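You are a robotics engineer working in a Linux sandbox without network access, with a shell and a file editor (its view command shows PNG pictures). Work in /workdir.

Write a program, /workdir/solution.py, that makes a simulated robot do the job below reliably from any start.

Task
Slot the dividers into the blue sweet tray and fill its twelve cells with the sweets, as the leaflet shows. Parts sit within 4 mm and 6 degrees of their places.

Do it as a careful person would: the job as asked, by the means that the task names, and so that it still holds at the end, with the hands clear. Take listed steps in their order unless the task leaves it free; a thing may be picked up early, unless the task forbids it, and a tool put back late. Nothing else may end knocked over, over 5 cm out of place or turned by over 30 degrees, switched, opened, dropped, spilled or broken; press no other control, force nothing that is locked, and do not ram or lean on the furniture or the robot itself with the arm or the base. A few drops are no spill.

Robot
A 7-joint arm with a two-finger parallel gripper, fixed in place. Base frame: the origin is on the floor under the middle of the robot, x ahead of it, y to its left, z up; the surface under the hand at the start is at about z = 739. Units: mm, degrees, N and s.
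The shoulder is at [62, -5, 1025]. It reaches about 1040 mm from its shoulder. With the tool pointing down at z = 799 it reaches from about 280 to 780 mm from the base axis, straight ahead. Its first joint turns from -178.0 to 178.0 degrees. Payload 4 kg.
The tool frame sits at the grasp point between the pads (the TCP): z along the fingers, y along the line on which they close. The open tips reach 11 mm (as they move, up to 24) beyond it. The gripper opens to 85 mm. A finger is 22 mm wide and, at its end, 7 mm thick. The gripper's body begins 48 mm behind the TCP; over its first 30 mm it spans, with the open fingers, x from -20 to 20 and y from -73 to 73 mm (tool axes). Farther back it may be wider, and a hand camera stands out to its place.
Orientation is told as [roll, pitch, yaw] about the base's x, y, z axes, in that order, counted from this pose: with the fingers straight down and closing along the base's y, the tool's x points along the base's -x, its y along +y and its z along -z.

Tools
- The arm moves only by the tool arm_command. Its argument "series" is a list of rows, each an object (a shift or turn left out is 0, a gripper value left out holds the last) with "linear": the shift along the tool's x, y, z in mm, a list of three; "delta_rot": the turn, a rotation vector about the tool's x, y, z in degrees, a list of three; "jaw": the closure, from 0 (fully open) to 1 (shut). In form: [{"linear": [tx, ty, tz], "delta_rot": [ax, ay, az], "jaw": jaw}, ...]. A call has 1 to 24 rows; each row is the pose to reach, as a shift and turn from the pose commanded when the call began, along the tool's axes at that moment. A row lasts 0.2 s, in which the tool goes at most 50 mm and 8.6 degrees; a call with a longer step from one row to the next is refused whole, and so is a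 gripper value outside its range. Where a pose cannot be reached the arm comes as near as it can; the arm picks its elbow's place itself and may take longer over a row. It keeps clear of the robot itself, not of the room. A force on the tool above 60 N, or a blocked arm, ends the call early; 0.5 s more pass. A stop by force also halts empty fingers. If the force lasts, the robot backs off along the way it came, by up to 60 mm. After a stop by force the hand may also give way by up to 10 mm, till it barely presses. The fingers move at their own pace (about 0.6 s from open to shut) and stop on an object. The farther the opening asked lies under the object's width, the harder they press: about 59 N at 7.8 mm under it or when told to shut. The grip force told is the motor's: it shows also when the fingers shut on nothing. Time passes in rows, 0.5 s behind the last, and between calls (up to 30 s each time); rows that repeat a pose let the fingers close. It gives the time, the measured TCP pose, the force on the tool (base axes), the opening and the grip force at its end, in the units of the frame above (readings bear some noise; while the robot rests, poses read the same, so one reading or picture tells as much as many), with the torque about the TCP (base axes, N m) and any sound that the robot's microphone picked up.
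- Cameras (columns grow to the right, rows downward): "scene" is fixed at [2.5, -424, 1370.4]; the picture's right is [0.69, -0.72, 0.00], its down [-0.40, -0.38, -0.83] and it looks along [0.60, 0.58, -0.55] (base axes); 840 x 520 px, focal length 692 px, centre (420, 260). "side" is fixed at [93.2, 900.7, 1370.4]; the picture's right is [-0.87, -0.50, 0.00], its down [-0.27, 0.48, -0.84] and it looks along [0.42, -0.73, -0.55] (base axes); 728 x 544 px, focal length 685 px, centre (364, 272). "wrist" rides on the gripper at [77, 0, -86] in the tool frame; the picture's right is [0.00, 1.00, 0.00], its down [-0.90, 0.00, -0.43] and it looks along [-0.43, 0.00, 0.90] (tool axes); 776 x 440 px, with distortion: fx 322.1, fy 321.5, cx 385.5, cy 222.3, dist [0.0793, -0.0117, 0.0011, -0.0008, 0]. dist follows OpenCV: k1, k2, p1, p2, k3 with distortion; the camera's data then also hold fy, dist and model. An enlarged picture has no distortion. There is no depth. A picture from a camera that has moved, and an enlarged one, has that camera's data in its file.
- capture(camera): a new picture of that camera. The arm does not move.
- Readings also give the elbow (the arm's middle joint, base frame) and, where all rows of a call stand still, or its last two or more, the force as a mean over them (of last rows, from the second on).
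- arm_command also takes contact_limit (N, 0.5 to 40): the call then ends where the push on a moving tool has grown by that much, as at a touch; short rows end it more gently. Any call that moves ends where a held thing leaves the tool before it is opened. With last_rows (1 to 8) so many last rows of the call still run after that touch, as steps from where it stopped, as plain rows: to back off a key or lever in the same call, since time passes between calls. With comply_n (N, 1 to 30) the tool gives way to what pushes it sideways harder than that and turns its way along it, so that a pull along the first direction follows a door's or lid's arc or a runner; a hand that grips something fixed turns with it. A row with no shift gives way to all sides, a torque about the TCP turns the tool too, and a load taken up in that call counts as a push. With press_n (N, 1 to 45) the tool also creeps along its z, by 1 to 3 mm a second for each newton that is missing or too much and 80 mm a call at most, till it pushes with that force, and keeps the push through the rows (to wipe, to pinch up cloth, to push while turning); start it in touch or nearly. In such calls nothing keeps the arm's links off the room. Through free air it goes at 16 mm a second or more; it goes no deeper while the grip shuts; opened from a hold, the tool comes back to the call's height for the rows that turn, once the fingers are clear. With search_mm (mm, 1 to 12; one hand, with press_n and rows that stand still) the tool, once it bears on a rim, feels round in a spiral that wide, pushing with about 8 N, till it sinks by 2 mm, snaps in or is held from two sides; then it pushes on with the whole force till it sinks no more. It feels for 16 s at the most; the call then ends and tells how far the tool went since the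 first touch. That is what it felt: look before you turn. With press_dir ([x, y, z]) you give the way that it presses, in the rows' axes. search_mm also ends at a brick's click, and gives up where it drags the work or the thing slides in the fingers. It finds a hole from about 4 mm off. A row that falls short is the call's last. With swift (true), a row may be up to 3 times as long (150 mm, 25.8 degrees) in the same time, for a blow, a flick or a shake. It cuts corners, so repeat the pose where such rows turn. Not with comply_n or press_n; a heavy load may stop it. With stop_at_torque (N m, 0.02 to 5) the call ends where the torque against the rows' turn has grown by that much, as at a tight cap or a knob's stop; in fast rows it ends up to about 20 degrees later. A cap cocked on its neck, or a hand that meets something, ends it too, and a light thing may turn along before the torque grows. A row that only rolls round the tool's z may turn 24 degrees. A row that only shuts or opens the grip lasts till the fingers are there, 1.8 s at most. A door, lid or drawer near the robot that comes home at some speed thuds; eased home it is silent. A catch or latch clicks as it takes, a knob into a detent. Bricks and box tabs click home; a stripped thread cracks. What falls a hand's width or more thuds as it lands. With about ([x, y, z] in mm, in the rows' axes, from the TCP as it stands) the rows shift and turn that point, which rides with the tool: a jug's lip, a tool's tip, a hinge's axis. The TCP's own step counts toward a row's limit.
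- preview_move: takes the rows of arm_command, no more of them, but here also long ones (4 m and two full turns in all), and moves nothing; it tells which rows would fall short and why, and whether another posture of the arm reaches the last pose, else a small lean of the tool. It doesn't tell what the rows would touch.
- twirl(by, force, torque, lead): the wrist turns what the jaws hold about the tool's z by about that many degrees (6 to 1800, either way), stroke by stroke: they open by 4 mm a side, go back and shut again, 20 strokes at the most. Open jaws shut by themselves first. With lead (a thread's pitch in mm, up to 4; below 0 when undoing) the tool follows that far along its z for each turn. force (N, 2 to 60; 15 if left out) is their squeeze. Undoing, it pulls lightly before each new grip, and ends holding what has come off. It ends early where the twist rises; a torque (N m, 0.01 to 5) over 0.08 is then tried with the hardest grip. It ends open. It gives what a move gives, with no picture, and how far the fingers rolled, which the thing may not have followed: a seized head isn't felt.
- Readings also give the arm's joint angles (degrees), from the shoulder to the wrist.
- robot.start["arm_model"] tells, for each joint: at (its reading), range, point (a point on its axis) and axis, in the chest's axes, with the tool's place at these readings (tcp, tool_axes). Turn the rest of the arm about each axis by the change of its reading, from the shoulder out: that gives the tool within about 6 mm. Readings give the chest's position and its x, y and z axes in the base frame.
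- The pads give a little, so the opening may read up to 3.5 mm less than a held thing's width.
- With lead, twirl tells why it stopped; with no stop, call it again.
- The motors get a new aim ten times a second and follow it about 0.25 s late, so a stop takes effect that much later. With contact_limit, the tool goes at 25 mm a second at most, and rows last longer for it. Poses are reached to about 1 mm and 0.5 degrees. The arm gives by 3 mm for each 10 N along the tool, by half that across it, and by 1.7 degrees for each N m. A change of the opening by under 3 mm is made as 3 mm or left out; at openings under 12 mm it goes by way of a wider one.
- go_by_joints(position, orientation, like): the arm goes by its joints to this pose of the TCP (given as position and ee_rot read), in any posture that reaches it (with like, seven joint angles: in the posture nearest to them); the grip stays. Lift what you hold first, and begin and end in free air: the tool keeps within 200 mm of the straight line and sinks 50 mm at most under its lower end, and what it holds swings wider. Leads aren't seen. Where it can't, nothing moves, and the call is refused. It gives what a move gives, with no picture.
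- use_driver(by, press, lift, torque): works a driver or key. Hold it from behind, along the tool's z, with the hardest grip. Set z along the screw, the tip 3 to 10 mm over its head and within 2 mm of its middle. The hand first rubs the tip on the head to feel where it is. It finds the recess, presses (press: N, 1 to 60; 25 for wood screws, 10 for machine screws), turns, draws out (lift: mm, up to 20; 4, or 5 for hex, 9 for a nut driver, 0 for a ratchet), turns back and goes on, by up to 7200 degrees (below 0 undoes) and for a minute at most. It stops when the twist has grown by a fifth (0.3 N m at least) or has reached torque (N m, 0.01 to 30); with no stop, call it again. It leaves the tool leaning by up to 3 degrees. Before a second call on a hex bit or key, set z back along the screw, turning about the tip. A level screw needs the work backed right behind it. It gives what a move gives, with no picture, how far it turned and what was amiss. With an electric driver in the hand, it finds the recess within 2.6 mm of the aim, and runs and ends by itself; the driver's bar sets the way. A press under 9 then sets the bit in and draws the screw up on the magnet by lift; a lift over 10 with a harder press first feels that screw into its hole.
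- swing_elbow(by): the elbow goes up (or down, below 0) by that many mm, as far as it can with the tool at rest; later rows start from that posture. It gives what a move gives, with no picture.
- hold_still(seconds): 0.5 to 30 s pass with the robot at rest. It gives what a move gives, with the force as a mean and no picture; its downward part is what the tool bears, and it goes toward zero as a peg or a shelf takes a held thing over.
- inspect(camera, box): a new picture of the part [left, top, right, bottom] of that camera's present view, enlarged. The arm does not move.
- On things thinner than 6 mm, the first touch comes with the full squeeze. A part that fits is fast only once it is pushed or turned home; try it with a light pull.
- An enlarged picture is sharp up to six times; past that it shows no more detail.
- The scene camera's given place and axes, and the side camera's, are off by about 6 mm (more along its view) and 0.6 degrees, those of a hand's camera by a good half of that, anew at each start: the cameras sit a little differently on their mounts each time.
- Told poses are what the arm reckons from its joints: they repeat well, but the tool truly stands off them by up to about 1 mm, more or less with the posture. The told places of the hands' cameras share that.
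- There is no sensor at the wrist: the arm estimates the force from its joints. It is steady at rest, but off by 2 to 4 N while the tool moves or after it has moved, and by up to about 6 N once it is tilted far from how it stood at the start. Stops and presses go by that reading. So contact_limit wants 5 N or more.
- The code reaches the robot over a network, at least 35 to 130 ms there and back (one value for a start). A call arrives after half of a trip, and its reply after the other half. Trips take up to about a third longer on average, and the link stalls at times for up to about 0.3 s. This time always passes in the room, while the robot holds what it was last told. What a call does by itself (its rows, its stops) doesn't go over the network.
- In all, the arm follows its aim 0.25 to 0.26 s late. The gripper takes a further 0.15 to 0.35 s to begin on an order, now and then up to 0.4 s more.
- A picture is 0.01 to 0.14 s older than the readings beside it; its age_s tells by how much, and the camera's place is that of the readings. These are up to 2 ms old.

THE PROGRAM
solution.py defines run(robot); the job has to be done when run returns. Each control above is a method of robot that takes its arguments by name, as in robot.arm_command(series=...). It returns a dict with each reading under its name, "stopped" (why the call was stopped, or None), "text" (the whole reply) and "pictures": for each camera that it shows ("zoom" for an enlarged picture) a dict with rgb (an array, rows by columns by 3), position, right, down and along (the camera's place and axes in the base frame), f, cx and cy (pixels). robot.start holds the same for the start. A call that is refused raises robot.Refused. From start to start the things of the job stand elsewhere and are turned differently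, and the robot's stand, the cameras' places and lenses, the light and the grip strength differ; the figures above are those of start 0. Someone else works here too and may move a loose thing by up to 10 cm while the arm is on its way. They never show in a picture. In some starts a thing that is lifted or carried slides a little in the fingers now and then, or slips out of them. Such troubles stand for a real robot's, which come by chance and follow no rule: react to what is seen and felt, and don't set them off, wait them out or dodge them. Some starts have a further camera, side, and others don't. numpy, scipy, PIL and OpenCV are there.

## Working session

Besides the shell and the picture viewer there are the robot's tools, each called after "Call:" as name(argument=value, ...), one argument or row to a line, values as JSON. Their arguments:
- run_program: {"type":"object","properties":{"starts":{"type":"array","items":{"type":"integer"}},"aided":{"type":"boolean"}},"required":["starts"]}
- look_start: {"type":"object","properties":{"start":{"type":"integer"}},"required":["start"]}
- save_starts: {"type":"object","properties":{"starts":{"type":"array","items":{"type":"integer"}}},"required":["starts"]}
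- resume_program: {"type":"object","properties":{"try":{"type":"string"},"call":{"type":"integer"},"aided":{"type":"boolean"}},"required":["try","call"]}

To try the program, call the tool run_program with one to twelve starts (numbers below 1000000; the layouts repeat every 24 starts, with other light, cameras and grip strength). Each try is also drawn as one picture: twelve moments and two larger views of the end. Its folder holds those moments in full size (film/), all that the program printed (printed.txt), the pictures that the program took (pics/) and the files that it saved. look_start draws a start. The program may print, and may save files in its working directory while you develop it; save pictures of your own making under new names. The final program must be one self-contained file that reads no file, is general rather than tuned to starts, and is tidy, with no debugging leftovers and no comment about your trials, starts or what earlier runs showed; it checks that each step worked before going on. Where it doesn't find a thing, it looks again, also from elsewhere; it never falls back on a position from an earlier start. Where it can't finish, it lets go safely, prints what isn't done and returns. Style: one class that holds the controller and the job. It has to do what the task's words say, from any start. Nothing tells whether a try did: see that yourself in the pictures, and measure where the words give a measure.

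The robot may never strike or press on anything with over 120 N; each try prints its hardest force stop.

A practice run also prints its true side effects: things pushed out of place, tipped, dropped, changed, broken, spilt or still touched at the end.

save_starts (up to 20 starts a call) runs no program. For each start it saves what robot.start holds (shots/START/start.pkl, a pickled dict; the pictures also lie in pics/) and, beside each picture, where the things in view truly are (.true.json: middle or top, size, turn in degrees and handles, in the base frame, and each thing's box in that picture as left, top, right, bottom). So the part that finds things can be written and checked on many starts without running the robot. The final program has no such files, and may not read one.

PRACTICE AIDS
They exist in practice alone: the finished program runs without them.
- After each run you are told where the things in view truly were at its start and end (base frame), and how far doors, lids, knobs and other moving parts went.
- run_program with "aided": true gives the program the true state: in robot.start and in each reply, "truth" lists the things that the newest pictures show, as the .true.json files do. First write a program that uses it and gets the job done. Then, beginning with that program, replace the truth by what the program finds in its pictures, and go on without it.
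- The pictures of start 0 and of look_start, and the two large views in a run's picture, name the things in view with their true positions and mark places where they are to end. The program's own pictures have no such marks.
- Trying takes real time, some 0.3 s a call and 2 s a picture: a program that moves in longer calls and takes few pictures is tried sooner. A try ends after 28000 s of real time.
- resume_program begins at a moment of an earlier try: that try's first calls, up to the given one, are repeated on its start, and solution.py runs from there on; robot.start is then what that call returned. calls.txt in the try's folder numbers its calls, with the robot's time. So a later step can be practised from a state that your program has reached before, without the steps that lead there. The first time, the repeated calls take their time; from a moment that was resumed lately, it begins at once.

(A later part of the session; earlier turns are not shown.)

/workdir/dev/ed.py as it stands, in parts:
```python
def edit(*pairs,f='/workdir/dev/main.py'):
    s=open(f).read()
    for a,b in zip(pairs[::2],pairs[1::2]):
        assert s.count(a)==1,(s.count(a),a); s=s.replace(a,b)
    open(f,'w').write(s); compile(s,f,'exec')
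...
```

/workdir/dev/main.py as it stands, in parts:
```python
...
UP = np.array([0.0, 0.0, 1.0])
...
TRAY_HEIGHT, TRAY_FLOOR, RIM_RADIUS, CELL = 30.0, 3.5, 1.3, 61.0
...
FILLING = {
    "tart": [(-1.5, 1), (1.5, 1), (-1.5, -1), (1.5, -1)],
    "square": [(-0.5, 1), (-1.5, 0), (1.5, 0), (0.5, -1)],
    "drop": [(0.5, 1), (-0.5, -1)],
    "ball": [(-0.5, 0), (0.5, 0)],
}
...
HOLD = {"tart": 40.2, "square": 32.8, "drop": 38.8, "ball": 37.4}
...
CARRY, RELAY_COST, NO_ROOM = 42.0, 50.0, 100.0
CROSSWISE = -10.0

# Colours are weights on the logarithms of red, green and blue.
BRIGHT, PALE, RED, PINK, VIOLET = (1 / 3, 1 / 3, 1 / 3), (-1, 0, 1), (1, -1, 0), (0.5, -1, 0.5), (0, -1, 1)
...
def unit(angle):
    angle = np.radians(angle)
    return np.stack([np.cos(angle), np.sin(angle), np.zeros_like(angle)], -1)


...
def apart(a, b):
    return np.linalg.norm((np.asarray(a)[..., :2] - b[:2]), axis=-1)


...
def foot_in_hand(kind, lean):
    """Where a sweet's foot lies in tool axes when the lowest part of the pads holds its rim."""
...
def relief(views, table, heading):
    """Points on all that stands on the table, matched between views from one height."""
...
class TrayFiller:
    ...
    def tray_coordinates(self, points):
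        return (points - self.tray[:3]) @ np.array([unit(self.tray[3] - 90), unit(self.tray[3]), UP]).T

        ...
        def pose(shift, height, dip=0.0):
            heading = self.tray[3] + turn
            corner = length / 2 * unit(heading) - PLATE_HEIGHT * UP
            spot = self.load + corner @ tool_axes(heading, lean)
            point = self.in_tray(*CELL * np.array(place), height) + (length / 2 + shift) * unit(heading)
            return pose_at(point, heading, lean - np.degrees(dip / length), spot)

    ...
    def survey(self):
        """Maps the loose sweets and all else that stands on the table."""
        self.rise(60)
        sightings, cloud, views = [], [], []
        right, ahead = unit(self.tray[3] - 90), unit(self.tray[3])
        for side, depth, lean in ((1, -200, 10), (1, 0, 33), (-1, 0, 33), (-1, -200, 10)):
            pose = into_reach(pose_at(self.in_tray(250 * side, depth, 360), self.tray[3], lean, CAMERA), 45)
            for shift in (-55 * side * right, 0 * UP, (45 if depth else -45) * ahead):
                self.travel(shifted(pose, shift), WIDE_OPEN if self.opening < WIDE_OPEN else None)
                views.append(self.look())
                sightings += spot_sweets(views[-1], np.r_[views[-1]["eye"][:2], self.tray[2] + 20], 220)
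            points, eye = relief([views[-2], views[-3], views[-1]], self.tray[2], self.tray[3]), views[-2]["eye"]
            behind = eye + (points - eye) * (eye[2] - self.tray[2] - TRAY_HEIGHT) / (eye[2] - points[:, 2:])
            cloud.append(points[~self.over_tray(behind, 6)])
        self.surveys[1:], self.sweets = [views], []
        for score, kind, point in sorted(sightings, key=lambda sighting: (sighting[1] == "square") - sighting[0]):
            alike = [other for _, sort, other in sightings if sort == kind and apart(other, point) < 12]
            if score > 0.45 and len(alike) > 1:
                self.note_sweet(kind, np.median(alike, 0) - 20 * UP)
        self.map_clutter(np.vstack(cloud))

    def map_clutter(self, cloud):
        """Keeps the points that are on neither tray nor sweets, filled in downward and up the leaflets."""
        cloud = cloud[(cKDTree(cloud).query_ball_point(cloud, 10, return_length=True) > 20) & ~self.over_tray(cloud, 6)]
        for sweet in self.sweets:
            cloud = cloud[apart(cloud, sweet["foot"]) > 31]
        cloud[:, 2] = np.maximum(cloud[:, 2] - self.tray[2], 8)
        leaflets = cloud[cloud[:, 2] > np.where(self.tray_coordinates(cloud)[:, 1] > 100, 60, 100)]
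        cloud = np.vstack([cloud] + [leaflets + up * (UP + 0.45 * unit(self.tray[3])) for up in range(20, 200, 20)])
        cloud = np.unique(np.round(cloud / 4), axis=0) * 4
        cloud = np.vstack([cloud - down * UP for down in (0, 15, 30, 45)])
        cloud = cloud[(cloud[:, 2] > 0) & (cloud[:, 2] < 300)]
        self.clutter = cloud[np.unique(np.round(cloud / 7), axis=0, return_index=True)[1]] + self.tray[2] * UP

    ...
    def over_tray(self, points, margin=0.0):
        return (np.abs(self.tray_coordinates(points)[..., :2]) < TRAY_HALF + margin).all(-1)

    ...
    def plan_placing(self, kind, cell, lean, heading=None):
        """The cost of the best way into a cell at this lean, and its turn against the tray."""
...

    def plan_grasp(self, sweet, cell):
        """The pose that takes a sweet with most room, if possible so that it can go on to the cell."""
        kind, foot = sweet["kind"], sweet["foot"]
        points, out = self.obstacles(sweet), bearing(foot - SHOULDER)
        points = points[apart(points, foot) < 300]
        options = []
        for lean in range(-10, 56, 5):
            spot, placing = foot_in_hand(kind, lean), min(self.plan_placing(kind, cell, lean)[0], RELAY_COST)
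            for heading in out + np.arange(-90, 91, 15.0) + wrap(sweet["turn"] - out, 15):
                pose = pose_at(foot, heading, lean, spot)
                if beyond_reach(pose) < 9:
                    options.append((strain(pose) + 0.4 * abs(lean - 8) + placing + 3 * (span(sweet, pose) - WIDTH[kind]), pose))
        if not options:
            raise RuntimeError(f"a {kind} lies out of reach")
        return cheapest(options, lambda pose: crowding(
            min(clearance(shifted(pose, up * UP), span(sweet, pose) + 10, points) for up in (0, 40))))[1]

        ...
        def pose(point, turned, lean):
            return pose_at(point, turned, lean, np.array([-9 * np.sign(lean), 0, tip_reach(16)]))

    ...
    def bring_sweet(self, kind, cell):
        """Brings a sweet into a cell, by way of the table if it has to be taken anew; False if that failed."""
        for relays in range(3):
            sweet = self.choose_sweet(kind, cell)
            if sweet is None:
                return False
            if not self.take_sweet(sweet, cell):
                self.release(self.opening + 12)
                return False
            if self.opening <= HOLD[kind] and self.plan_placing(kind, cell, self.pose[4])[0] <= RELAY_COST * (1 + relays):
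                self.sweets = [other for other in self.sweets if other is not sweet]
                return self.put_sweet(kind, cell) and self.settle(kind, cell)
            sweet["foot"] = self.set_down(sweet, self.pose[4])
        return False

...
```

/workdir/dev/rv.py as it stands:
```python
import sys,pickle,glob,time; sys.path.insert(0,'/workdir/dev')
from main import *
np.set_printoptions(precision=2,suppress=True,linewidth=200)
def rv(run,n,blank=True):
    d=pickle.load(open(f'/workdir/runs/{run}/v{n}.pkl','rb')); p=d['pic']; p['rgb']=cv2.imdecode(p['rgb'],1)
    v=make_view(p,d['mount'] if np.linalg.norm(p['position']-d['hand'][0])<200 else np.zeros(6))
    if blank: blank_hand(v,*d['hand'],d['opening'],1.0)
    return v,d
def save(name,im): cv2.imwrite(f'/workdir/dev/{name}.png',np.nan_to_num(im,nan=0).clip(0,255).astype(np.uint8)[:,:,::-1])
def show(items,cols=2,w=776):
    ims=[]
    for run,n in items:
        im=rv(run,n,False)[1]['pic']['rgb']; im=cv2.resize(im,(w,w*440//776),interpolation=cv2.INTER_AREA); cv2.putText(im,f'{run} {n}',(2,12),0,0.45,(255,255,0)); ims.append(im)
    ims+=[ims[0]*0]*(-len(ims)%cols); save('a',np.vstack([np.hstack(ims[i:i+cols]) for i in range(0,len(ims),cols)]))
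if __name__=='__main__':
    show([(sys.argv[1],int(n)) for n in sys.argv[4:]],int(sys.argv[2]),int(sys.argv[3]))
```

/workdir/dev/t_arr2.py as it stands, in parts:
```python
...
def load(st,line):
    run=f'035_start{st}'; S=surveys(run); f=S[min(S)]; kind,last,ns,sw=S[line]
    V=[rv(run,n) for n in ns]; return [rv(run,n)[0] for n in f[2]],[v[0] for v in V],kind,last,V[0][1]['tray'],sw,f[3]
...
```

```bash
cd /workdir && export OMP_NUM_THREADS=1 && cat > dev/t_sv.py <<'EOF'
# rebuild surveys of a run offline: t_sv.py RUN_start [index]
import sys,re; sys.path.insert(0,'/workdir/dev')
from rv import *
import main
def surveys(run):
    out=[];cur=None
    for l in open(f'/workdir/runs/{run}/log.txt'):
        if '> survey' in l: cur=[]
        elif '< survey' in l: out.append(cur); cur=None
        elif cur is not None and 'capture' in l: cur.append(int(re.search(r'#(\d+)',l).group(1)))
    return out
class R: start={'position':[400,0,1000],'ee_rot':[0,0,0]}
def rebuild(run,ns,filled=()):
    j=TrayFiller(R); vs=[rv(run,n) for n in ns]; j.tray=vs[0][1]['tray']; j.mount=vs[0][1]['mount']
    it=iter(vs); j.look=lambda:next(it)[0]; j.travel=j.rise=lambda *a,**k:True
    j.filled={c:0 for c in filled}
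    old=j.map_clutter
    def keep(c): j.raw=c.copy(); old(c)
    j.map_clutter=keep
    j.survey(); return j
def draw(j,name='a'):
    im=np.zeros((700,1000,3),np.uint8); t=j.tray_coordinates(j.clutter)
    for p in t[np.argsort(t[:,2])]:
        c=cv2.applyColorMap(np.uint8([[min(255,p[2]*1.5)]]),cv2.COLORMAP_JET)[0,0].tolist(); cv2.circle(im,(int(500+p[0]*.8),int(350-p[1]*.8)),2,c[::-1],-1)
    cv2.rectangle(im,(400,274),(600,426),(255,255,255)); save(name,im)
if __name__=='__main__':
    run=sys.argv[1]; S=surveys(run); print(len(S))
    for i in map(int,sys.argv[2:]):
        j=rebuild(run,S[i]); draw(j)
        for cell in FILLING['tart']: print(cell,[(l,round(j.plan_placing('tart',cell,l)[0])) for l in range(-10,41,10)])
EOF
python3 dev/t_sv.py 039_start239 0
```

```text
5
(-1.5, 1) [(-10, 7), (0, 1), (10, 2), (20, 2), (30, 5), (40, 5)]
(1.5, 1) [(-10, 2), (0, 2), (10, 3), (20, 4), (30, 4), (40, 4)]
(-1.5, -1) [(-10, 1), (0, 1), (10, 1), (20, 3), (30, 31), (40, 40)]
(1.5, -1) [(-10, 461), (0, 1097), (10, 767), (20, 491), (30, 191), (40, 91)]
```

View /workdir/dev/a.png

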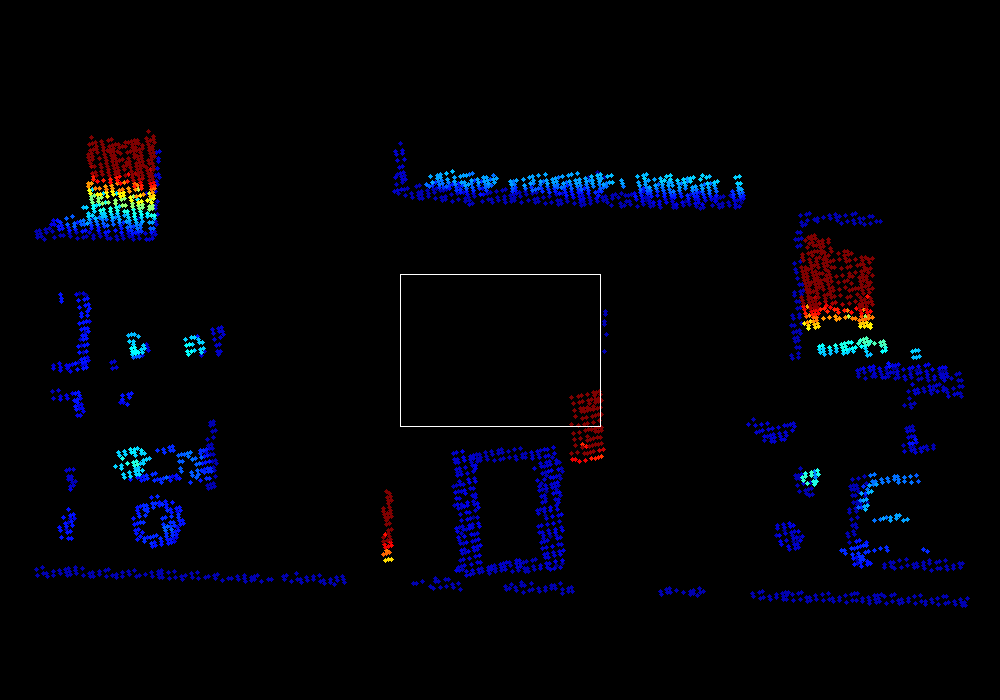

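```bash
cd /workdir && export OMP_NUM_THREADS=1 && cat > dev/t_ph.py <<'EOF'
import sys,glob,pickle; sys.path.insert(0,'/workdir/dev')
from rv import *
ims=[]
fs=sorted(glob.glob('/workdir/runs/039*/survey.pkl')+glob.glob('/workdir/runs/037*/survey.pkl')+glob.glob('/workdir/runs/034*/survey.pkl'))
for f in fs[-24:]:
    cl,sw,tray=pickle.load(open(f,'rb')); t=(cl-tray[:3])@np.array([unit(tray[3]-90),unit(tray[3]),UP]).T
    im=np.zeros((200,330,3),np.uint8); s=.27
    for p in t[np.argsort(t[:,2])]:
        c=cv2.applyColorMap(np.uint8([[min(255,p[2]*1.5)]]),cv2.COLORMAP_JET)[0,0].tolist(); cv2.circle(im,(int(165+p[0]*s),int(100-p[1]*s)),1,c[::-1],-1)
    cv2.rectangle(im,(int(165-125*s),int(100-95*s)),(int(165+125*s),int(100+95*s)),(255,255,255)); cv2.rectangle(im,(0,0),(329,199),(90,90,90)); cv2.putText(im,f.split('/')[-2],(2,12),0,0.4,(255,255,0)); ims.append(im)
save('a',np.vstack([np.hstack(ims[i:i+4]) for i in range(0,24,4)]))
EOF
python3 dev/t_ph.py
```

```text
Still running in the background as job /tmp/bash_jobs.1000/24ea12017fc4 (pid 13835).
```

View /workdir/dev/a.png

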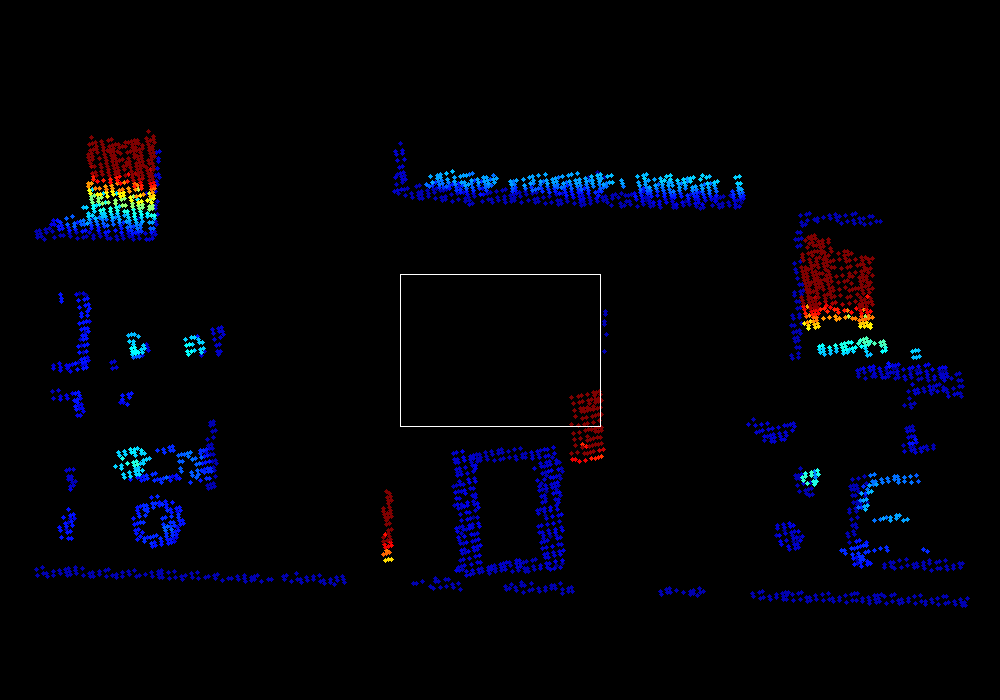

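```bash
kill -- -$(cat /tmp/bash_jobs.1000/24ea12017fc4/pid); cd /workdir && export OMP_NUM_THREADS=1 && sed -i 's/c=cv2.applyColorMap(np.uint8(\[\[min(255,p\[2\]\*1.5)\]\]),cv2.COLORMAP_JET)\[0,0\].tolist()/c=JET[int(min(255,max(0,p[2]*1.5)))]/; s/^from rv import \*/from rv import *\nJET=cv2.applyColorMap(np.arange(256,dtype=np.uint8)[:,None],cv2.COLORMAP_JET)[:,0].tolist()/' dev/t_ph.py dev/t_sv.py && time timeout 200 python3 dev/t_ph.py
```

```text
bash: kill: (-13835) - No such process

real	0m1.446s
user	0m0.977s
sys	0m0.255s
```

View /workdir/dev/a.png

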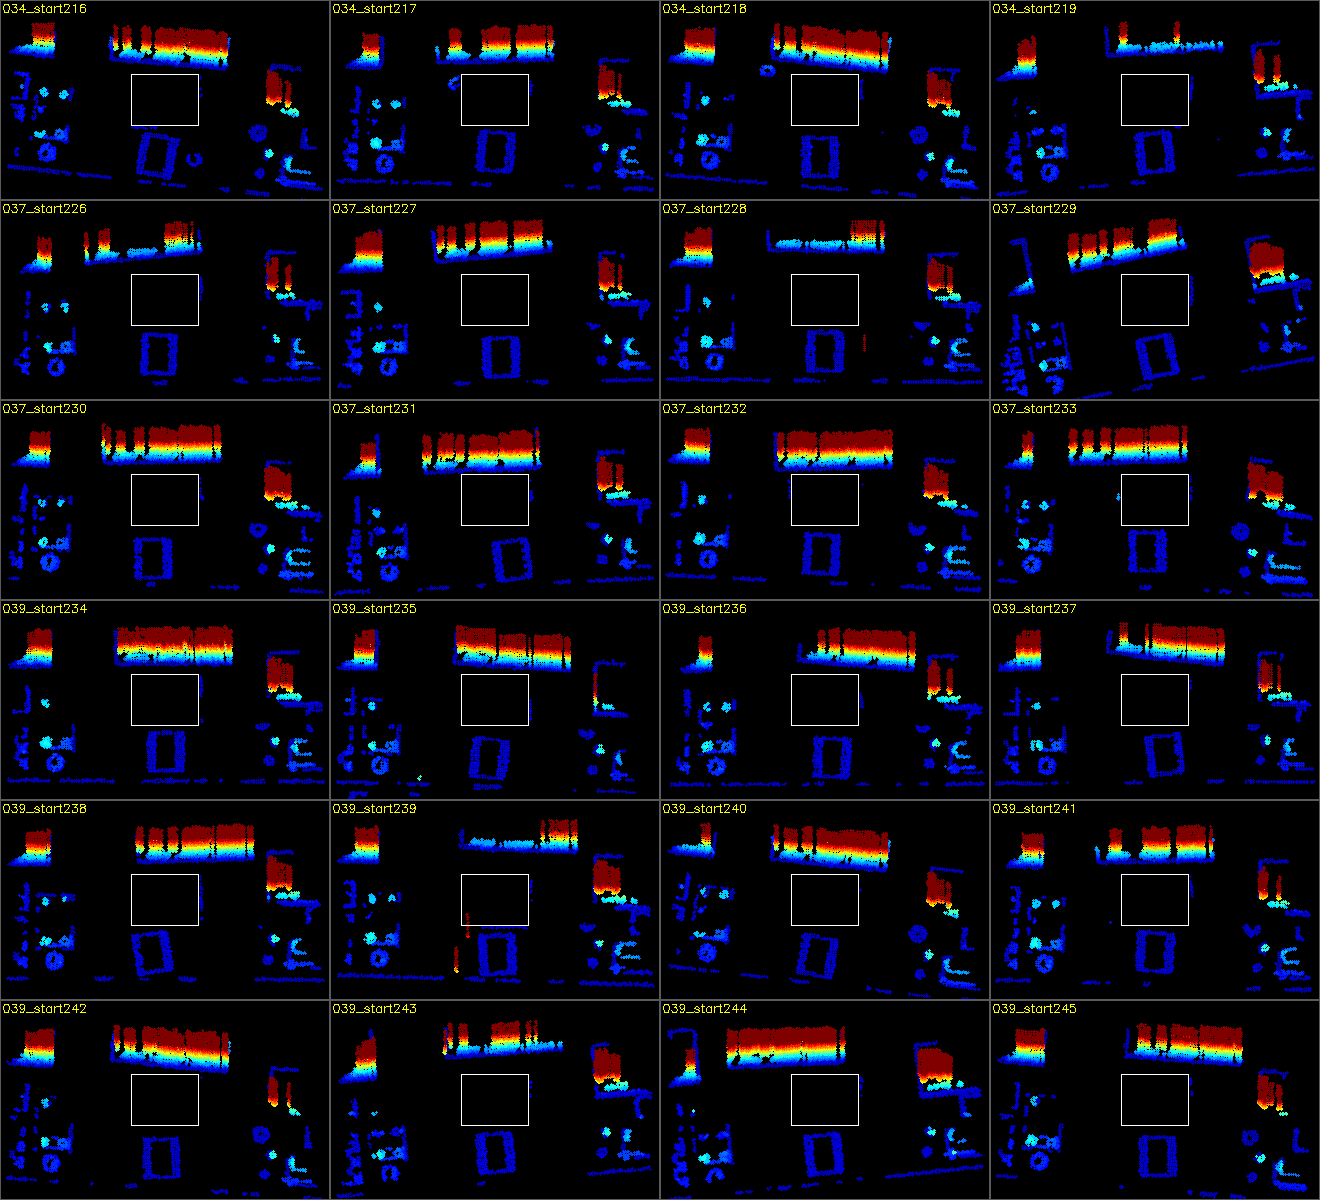

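```bash
cd /workdir && export OMP_NUM_THREADS=1 && cat dev/ed.py && python3 - <<'EOF'
import sys; sys.path.insert(0,'/workdir/dev')
from ed import *
edit('''            points, eye = relief([views[-2], views[-3], views[-1]], self.tray[2], self.tray[3]), views[-2]["eye"]
            behind = eye + (points - eye) * (eye[2] - self.tray[2] - TRAY_HEIGHT) / (eye[2] - points[:, 2:])
            cloud.append(points[~self.over_tray(behind, 6)])
''','''            points = relief([views[-2], views[-3], views[-1]], self.tray[2], self.tray[3])
            cloud.append(self.without_ghosts(points, views[-2]["eye"]))
''','''    def map_clutter(self, cloud):
''','''    def without_ghosts(self, points, eye):
        """Leaves out the points that may be false matches on the repeating patterns of tray and rack."""
        behind = eye + (points - eye) * (eye[2] - self.tray[2] - TRAY_HEIGHT) / (eye[2] - points[:, 2:])
        over_rack = (apart(behind, self.rack) < 140) & (points[:, 2] > self.rack[2] + 10)
        return points[~over_rack & ~self.over_tray(behind, 6)]

    def map_clutter(self, cloud):
''','''    def plan_grasp(self, sweet, cell):
''','''    def handicaps(self, kind, cell):
        """How much more the way into a cell costs at each of the leans than at the best one."""
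        costs = np.array([self.plan_placing(kind, cell, lean)[0] for lean in LEANS])
        return costs - costs.min()

    def plan_grasp(self, sweet, cell):
''','''        for lean in range(-10, 56, 5):
            spot, placing = foot_in_hand(kind, lean), min(self.plan_placing(kind, cell, lean)[0], RELAY_COST)
''','''        for lean, placing in zip(LEANS, np.minimum(self.handicaps(kind, cell), RELAY_COST)):
            spot = foot_in_hand(kind, lean)
''','''            if self.opening <= HOLD[kind] and self.plan_placing(kind, cell, self.pose[4])[0] <= RELAY_COST * (1 + relays):
''','''            handicap = np.interp(self.pose[4], LEANS, self.handicaps(kind, cell))
            if self.opening <= HOLD[kind] and handicap <= RELAY_COST * (1 + relays):
''','''CROSSWISE = -10.0
''','''CROSSWISE = -10.0
LEANS = range(-10, 56, 5)
''')
EOF
python3 - <<'EOF'
import re
s=open('/workdir/dev/t_sv.py').read()
s=s.replace("    j.filled={c:0 for c in filled}\n","""    j.filled={c:0 for c in filled}
    l=[l for l in open(f'/workdir/runs/{run}/log.txt') if '< fit_divider (' in l][-1]; x=[float(q) for q in re.findall(r'-?\\d+\\.?\\d*',l)]
    j.side=1 if (x[3]-j.tray[3]+180)%360>180 else -1; h=x[3]-90*j.side; j.rack=np.r_[x[:3]+58*unit(h),h]
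""")
open('/workdir/dev/t_sv.py','w').write(s)
EOF
python3 dev/t_sv.py 039_start239 0 1 2 3 4; awk 'length>120' dev/main.py | wc -l; awk 'length>110' dev/main.py | wc -l; python3 -c "import black" ; python3 -c "import yapf"; python3 --version
```

```text
def edit(*pairs,f='/workdir/dev/main.py'):
    s=open(f).read()
    for a,b in zip(pairs[::2],pairs[1::2]):
        assert s.count(a)==1,(s.count(a),a); s=s.replace(a,b)
    open(f,'w').write(s); compile(s,f,'exec')
def redef(name,text,f='/workdir/dev/main.py'):
    import ast
    s=open(f).read(); n=[n for n in ast.walk(ast.parse(s)) if isinstance(n,ast.FunctionDef) and n.name==name and n.col_offset<=4]; assert len(n)==1,name
    L=s.split('\n'); n=n[0]; a=min([n.lineno]+[d.lineno for d in n.decorator_list])-1
    s='\n'.join(L[:a]+(text.strip('\n').split('\n') if text else [])+L[n.end_lineno+(0 if text else 1):]); open(f,'w').write(s); compile(s,f,'exec')
5
(-1.5, 1) [(-10, 7), (0, 1), (10, 2), (20, 2), (30, 4), (40, 5)]
(1.5, 1) [(-10, 2), (0, 2), (10, 3), (20, 3), (30, 4), (40, 4)]
(-1.5, -1) [(-10, 1), (0, 1), (10, 1), (20, 3), (30, 5), (40, 5)]
(1.5, -1) [(-10, 2), (0, 2), (10, 2), (20, 4), (30, 6), (40, 9)]
(-1.5, 1) [(-10, 7), (0, 1), (10, 2), (20, 2), (30, 4), (40, 5)]
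(1.5, 1) [(-10, 3), (0, 2), (10, 3), (20, 3), (30, 4), (40, 4)]
(-1.5, -1) [(-10, 1), (0, 1), (10, 1), (20, 3), (30, 5), (40, 5)]
(1.5, -1) [(-10, 2), (0, 2), (10, 2), (20, 4), (30, 6), (40, 9)]
(-1.5, 1) [(-10, 7), (0, 1), (10, 2), (20, 2), (30, 4), (40, 5)]
(1.5, 1) [(-10, 3), (0, 2), (10, 3), (20, 3), (30, 4), (40, 4)]
(-1.5, -1) [(-10, 1), (0, 1), (10, 1), (20, 3), (30, 30), (40, 40)]
(1.5, -1) [(-10, 2), (0, 2), (10, 2), (20, 4), (30, 6), (40, 9)]
(-1.5, 1) [(-10, 7), (0, 1), (10, 2), (20, 2), (30, 4), (40, 5)]
(1.5, 1) [(-10, 2), (0, 2), (10, 3), (20, 3), (30, 4), (40, 4)]
(-1.5, -1) [(-10, 1), (0, 1), (10, 1), (20, 3), (30, 5), (40, 5)]
(1.5, -1) [(-10, 2), (0, 2), (10, 2), (20, 4), (30, 6), (40, 9)]
(-1.5, 1) [(-10, 7), (0, 1), (10, 2), (20, 2), (30, 4), (40, 5)]
(1.5, 1) [(-10, 3), (0, 2), (10, 3), (20, 3), (30, 4), (40, 4)]
(-1.5, -1) [(-10, 1), (0, 1), (10, 1), (20, 3), (30, 5), (40, 5)]
(1.5, -1) [(-10, 2), (0, 2), (10, 2), (20, 4), (30, 6), (40, 9)]
40
107
Python 3.13.15Traceback (most recent call last):
  File "<string>", line 1, in <module>
    import black
ModuleNotFoundError: No module named 'black'
Traceback (most recent call last):
  File "<string>", line 1, in <module>
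    import yapf
ModuleNotFoundError: No module named 'yapf'
```

```bash
cd /workdir && sed -i 's/apart(behind, self.rack) < 140/apart(behind, self.rack) < 160/' dev/main.py && python3 - <<'EOF'
import ast,re
s=open('/workdir/dev/main.py').read(); t=ast.parse(s)
print('no doc:',[n.name for n in ast.walk(t) if isinstance(n,(ast.FunctionDef,ast.ClassDef)) and n.col_offset<=4 and not ast.get_docstring(n)])
names=[n.name for n in ast.walk(t) if isinstance(n,ast.FunctionDef)]+[x.id for n in t.body if isinstance(n,ast.Assign) for tt in n.targets for x in ast.walk(tt) if isinstance(x,ast.Name)]
print('unused:',[n for n in names if len(re.findall(r'\b'+n+r'\b',s))<2])
top={n.name for n in t.body if isinstance(n,ast.FunctionDef)}
for f in ast.walk(t):
    if isinstance(f,ast.FunctionDef) and f.col_offset<=4:
        st={x.id for x in ast.walk(f) if isinstance(x,ast.Name) and isinstance(x.ctx,ast.Store)}|{a.arg for x in ast.walk(f) if isinstance(x,ast.arguments) for a in x.args}
        ld={x.id for x in ast.walk(f) if isinstance(x,ast.Name) and isinstance(x.ctx,ast.Load)}
        if st&top: print(f.name,'shadows',st&top)
        if st-ld-{'_','self'}: print(f.name,'unused',st-ld-{'_','self'})
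print([i+1 for i,l in enumerate(s.split('\n')) if len(l)>120])
EOF
```

```text
no doc: ['unit', 'bearing', 'wrap', 'apart', 'tool_axes', 'pose_of', 'shifted', 'wrist_of', 'beyond_reach', 'tip_reach', 'row', 'frame', 'project', 'make_view', 'blank_hand', 'blueness', 'rim_misfit', 'edge_strength', 'plate_outline', 'tint', 'TrayFiller', 'run', 'divided', 'detail', 'power', 'misfit', 'ring', 'edges', '__init__', 'grip', 'view_of', 'look', 'look_from', 'in_tray', 'tray_coordinates', 'in_rack', 'find_rack', 'pinch_divider', 'divider_seated', 'slot_divider', 'push', 'vacant', 'missing', 'note_sweet', 'over_tray', 'place_of', 'release', 'look_into', 'work', 'run']
unused: ['__init__']
fit_tray shadows {'span'}
fit_body shadows {'steps'}
[78, 129, 437, 483, 516, 556, 568, 677, 689, 705, 754, 774, 779, 919, 922, 923, 1094, 1130, 1142, 1170, 1171, 1174, 1181, 1182, 1184, 1185, 1196, 1201, 1210, 1235, 1324, 1374, 1560, 1563, 1598, 1632, 1636, 1644, 1660, 1722]
```

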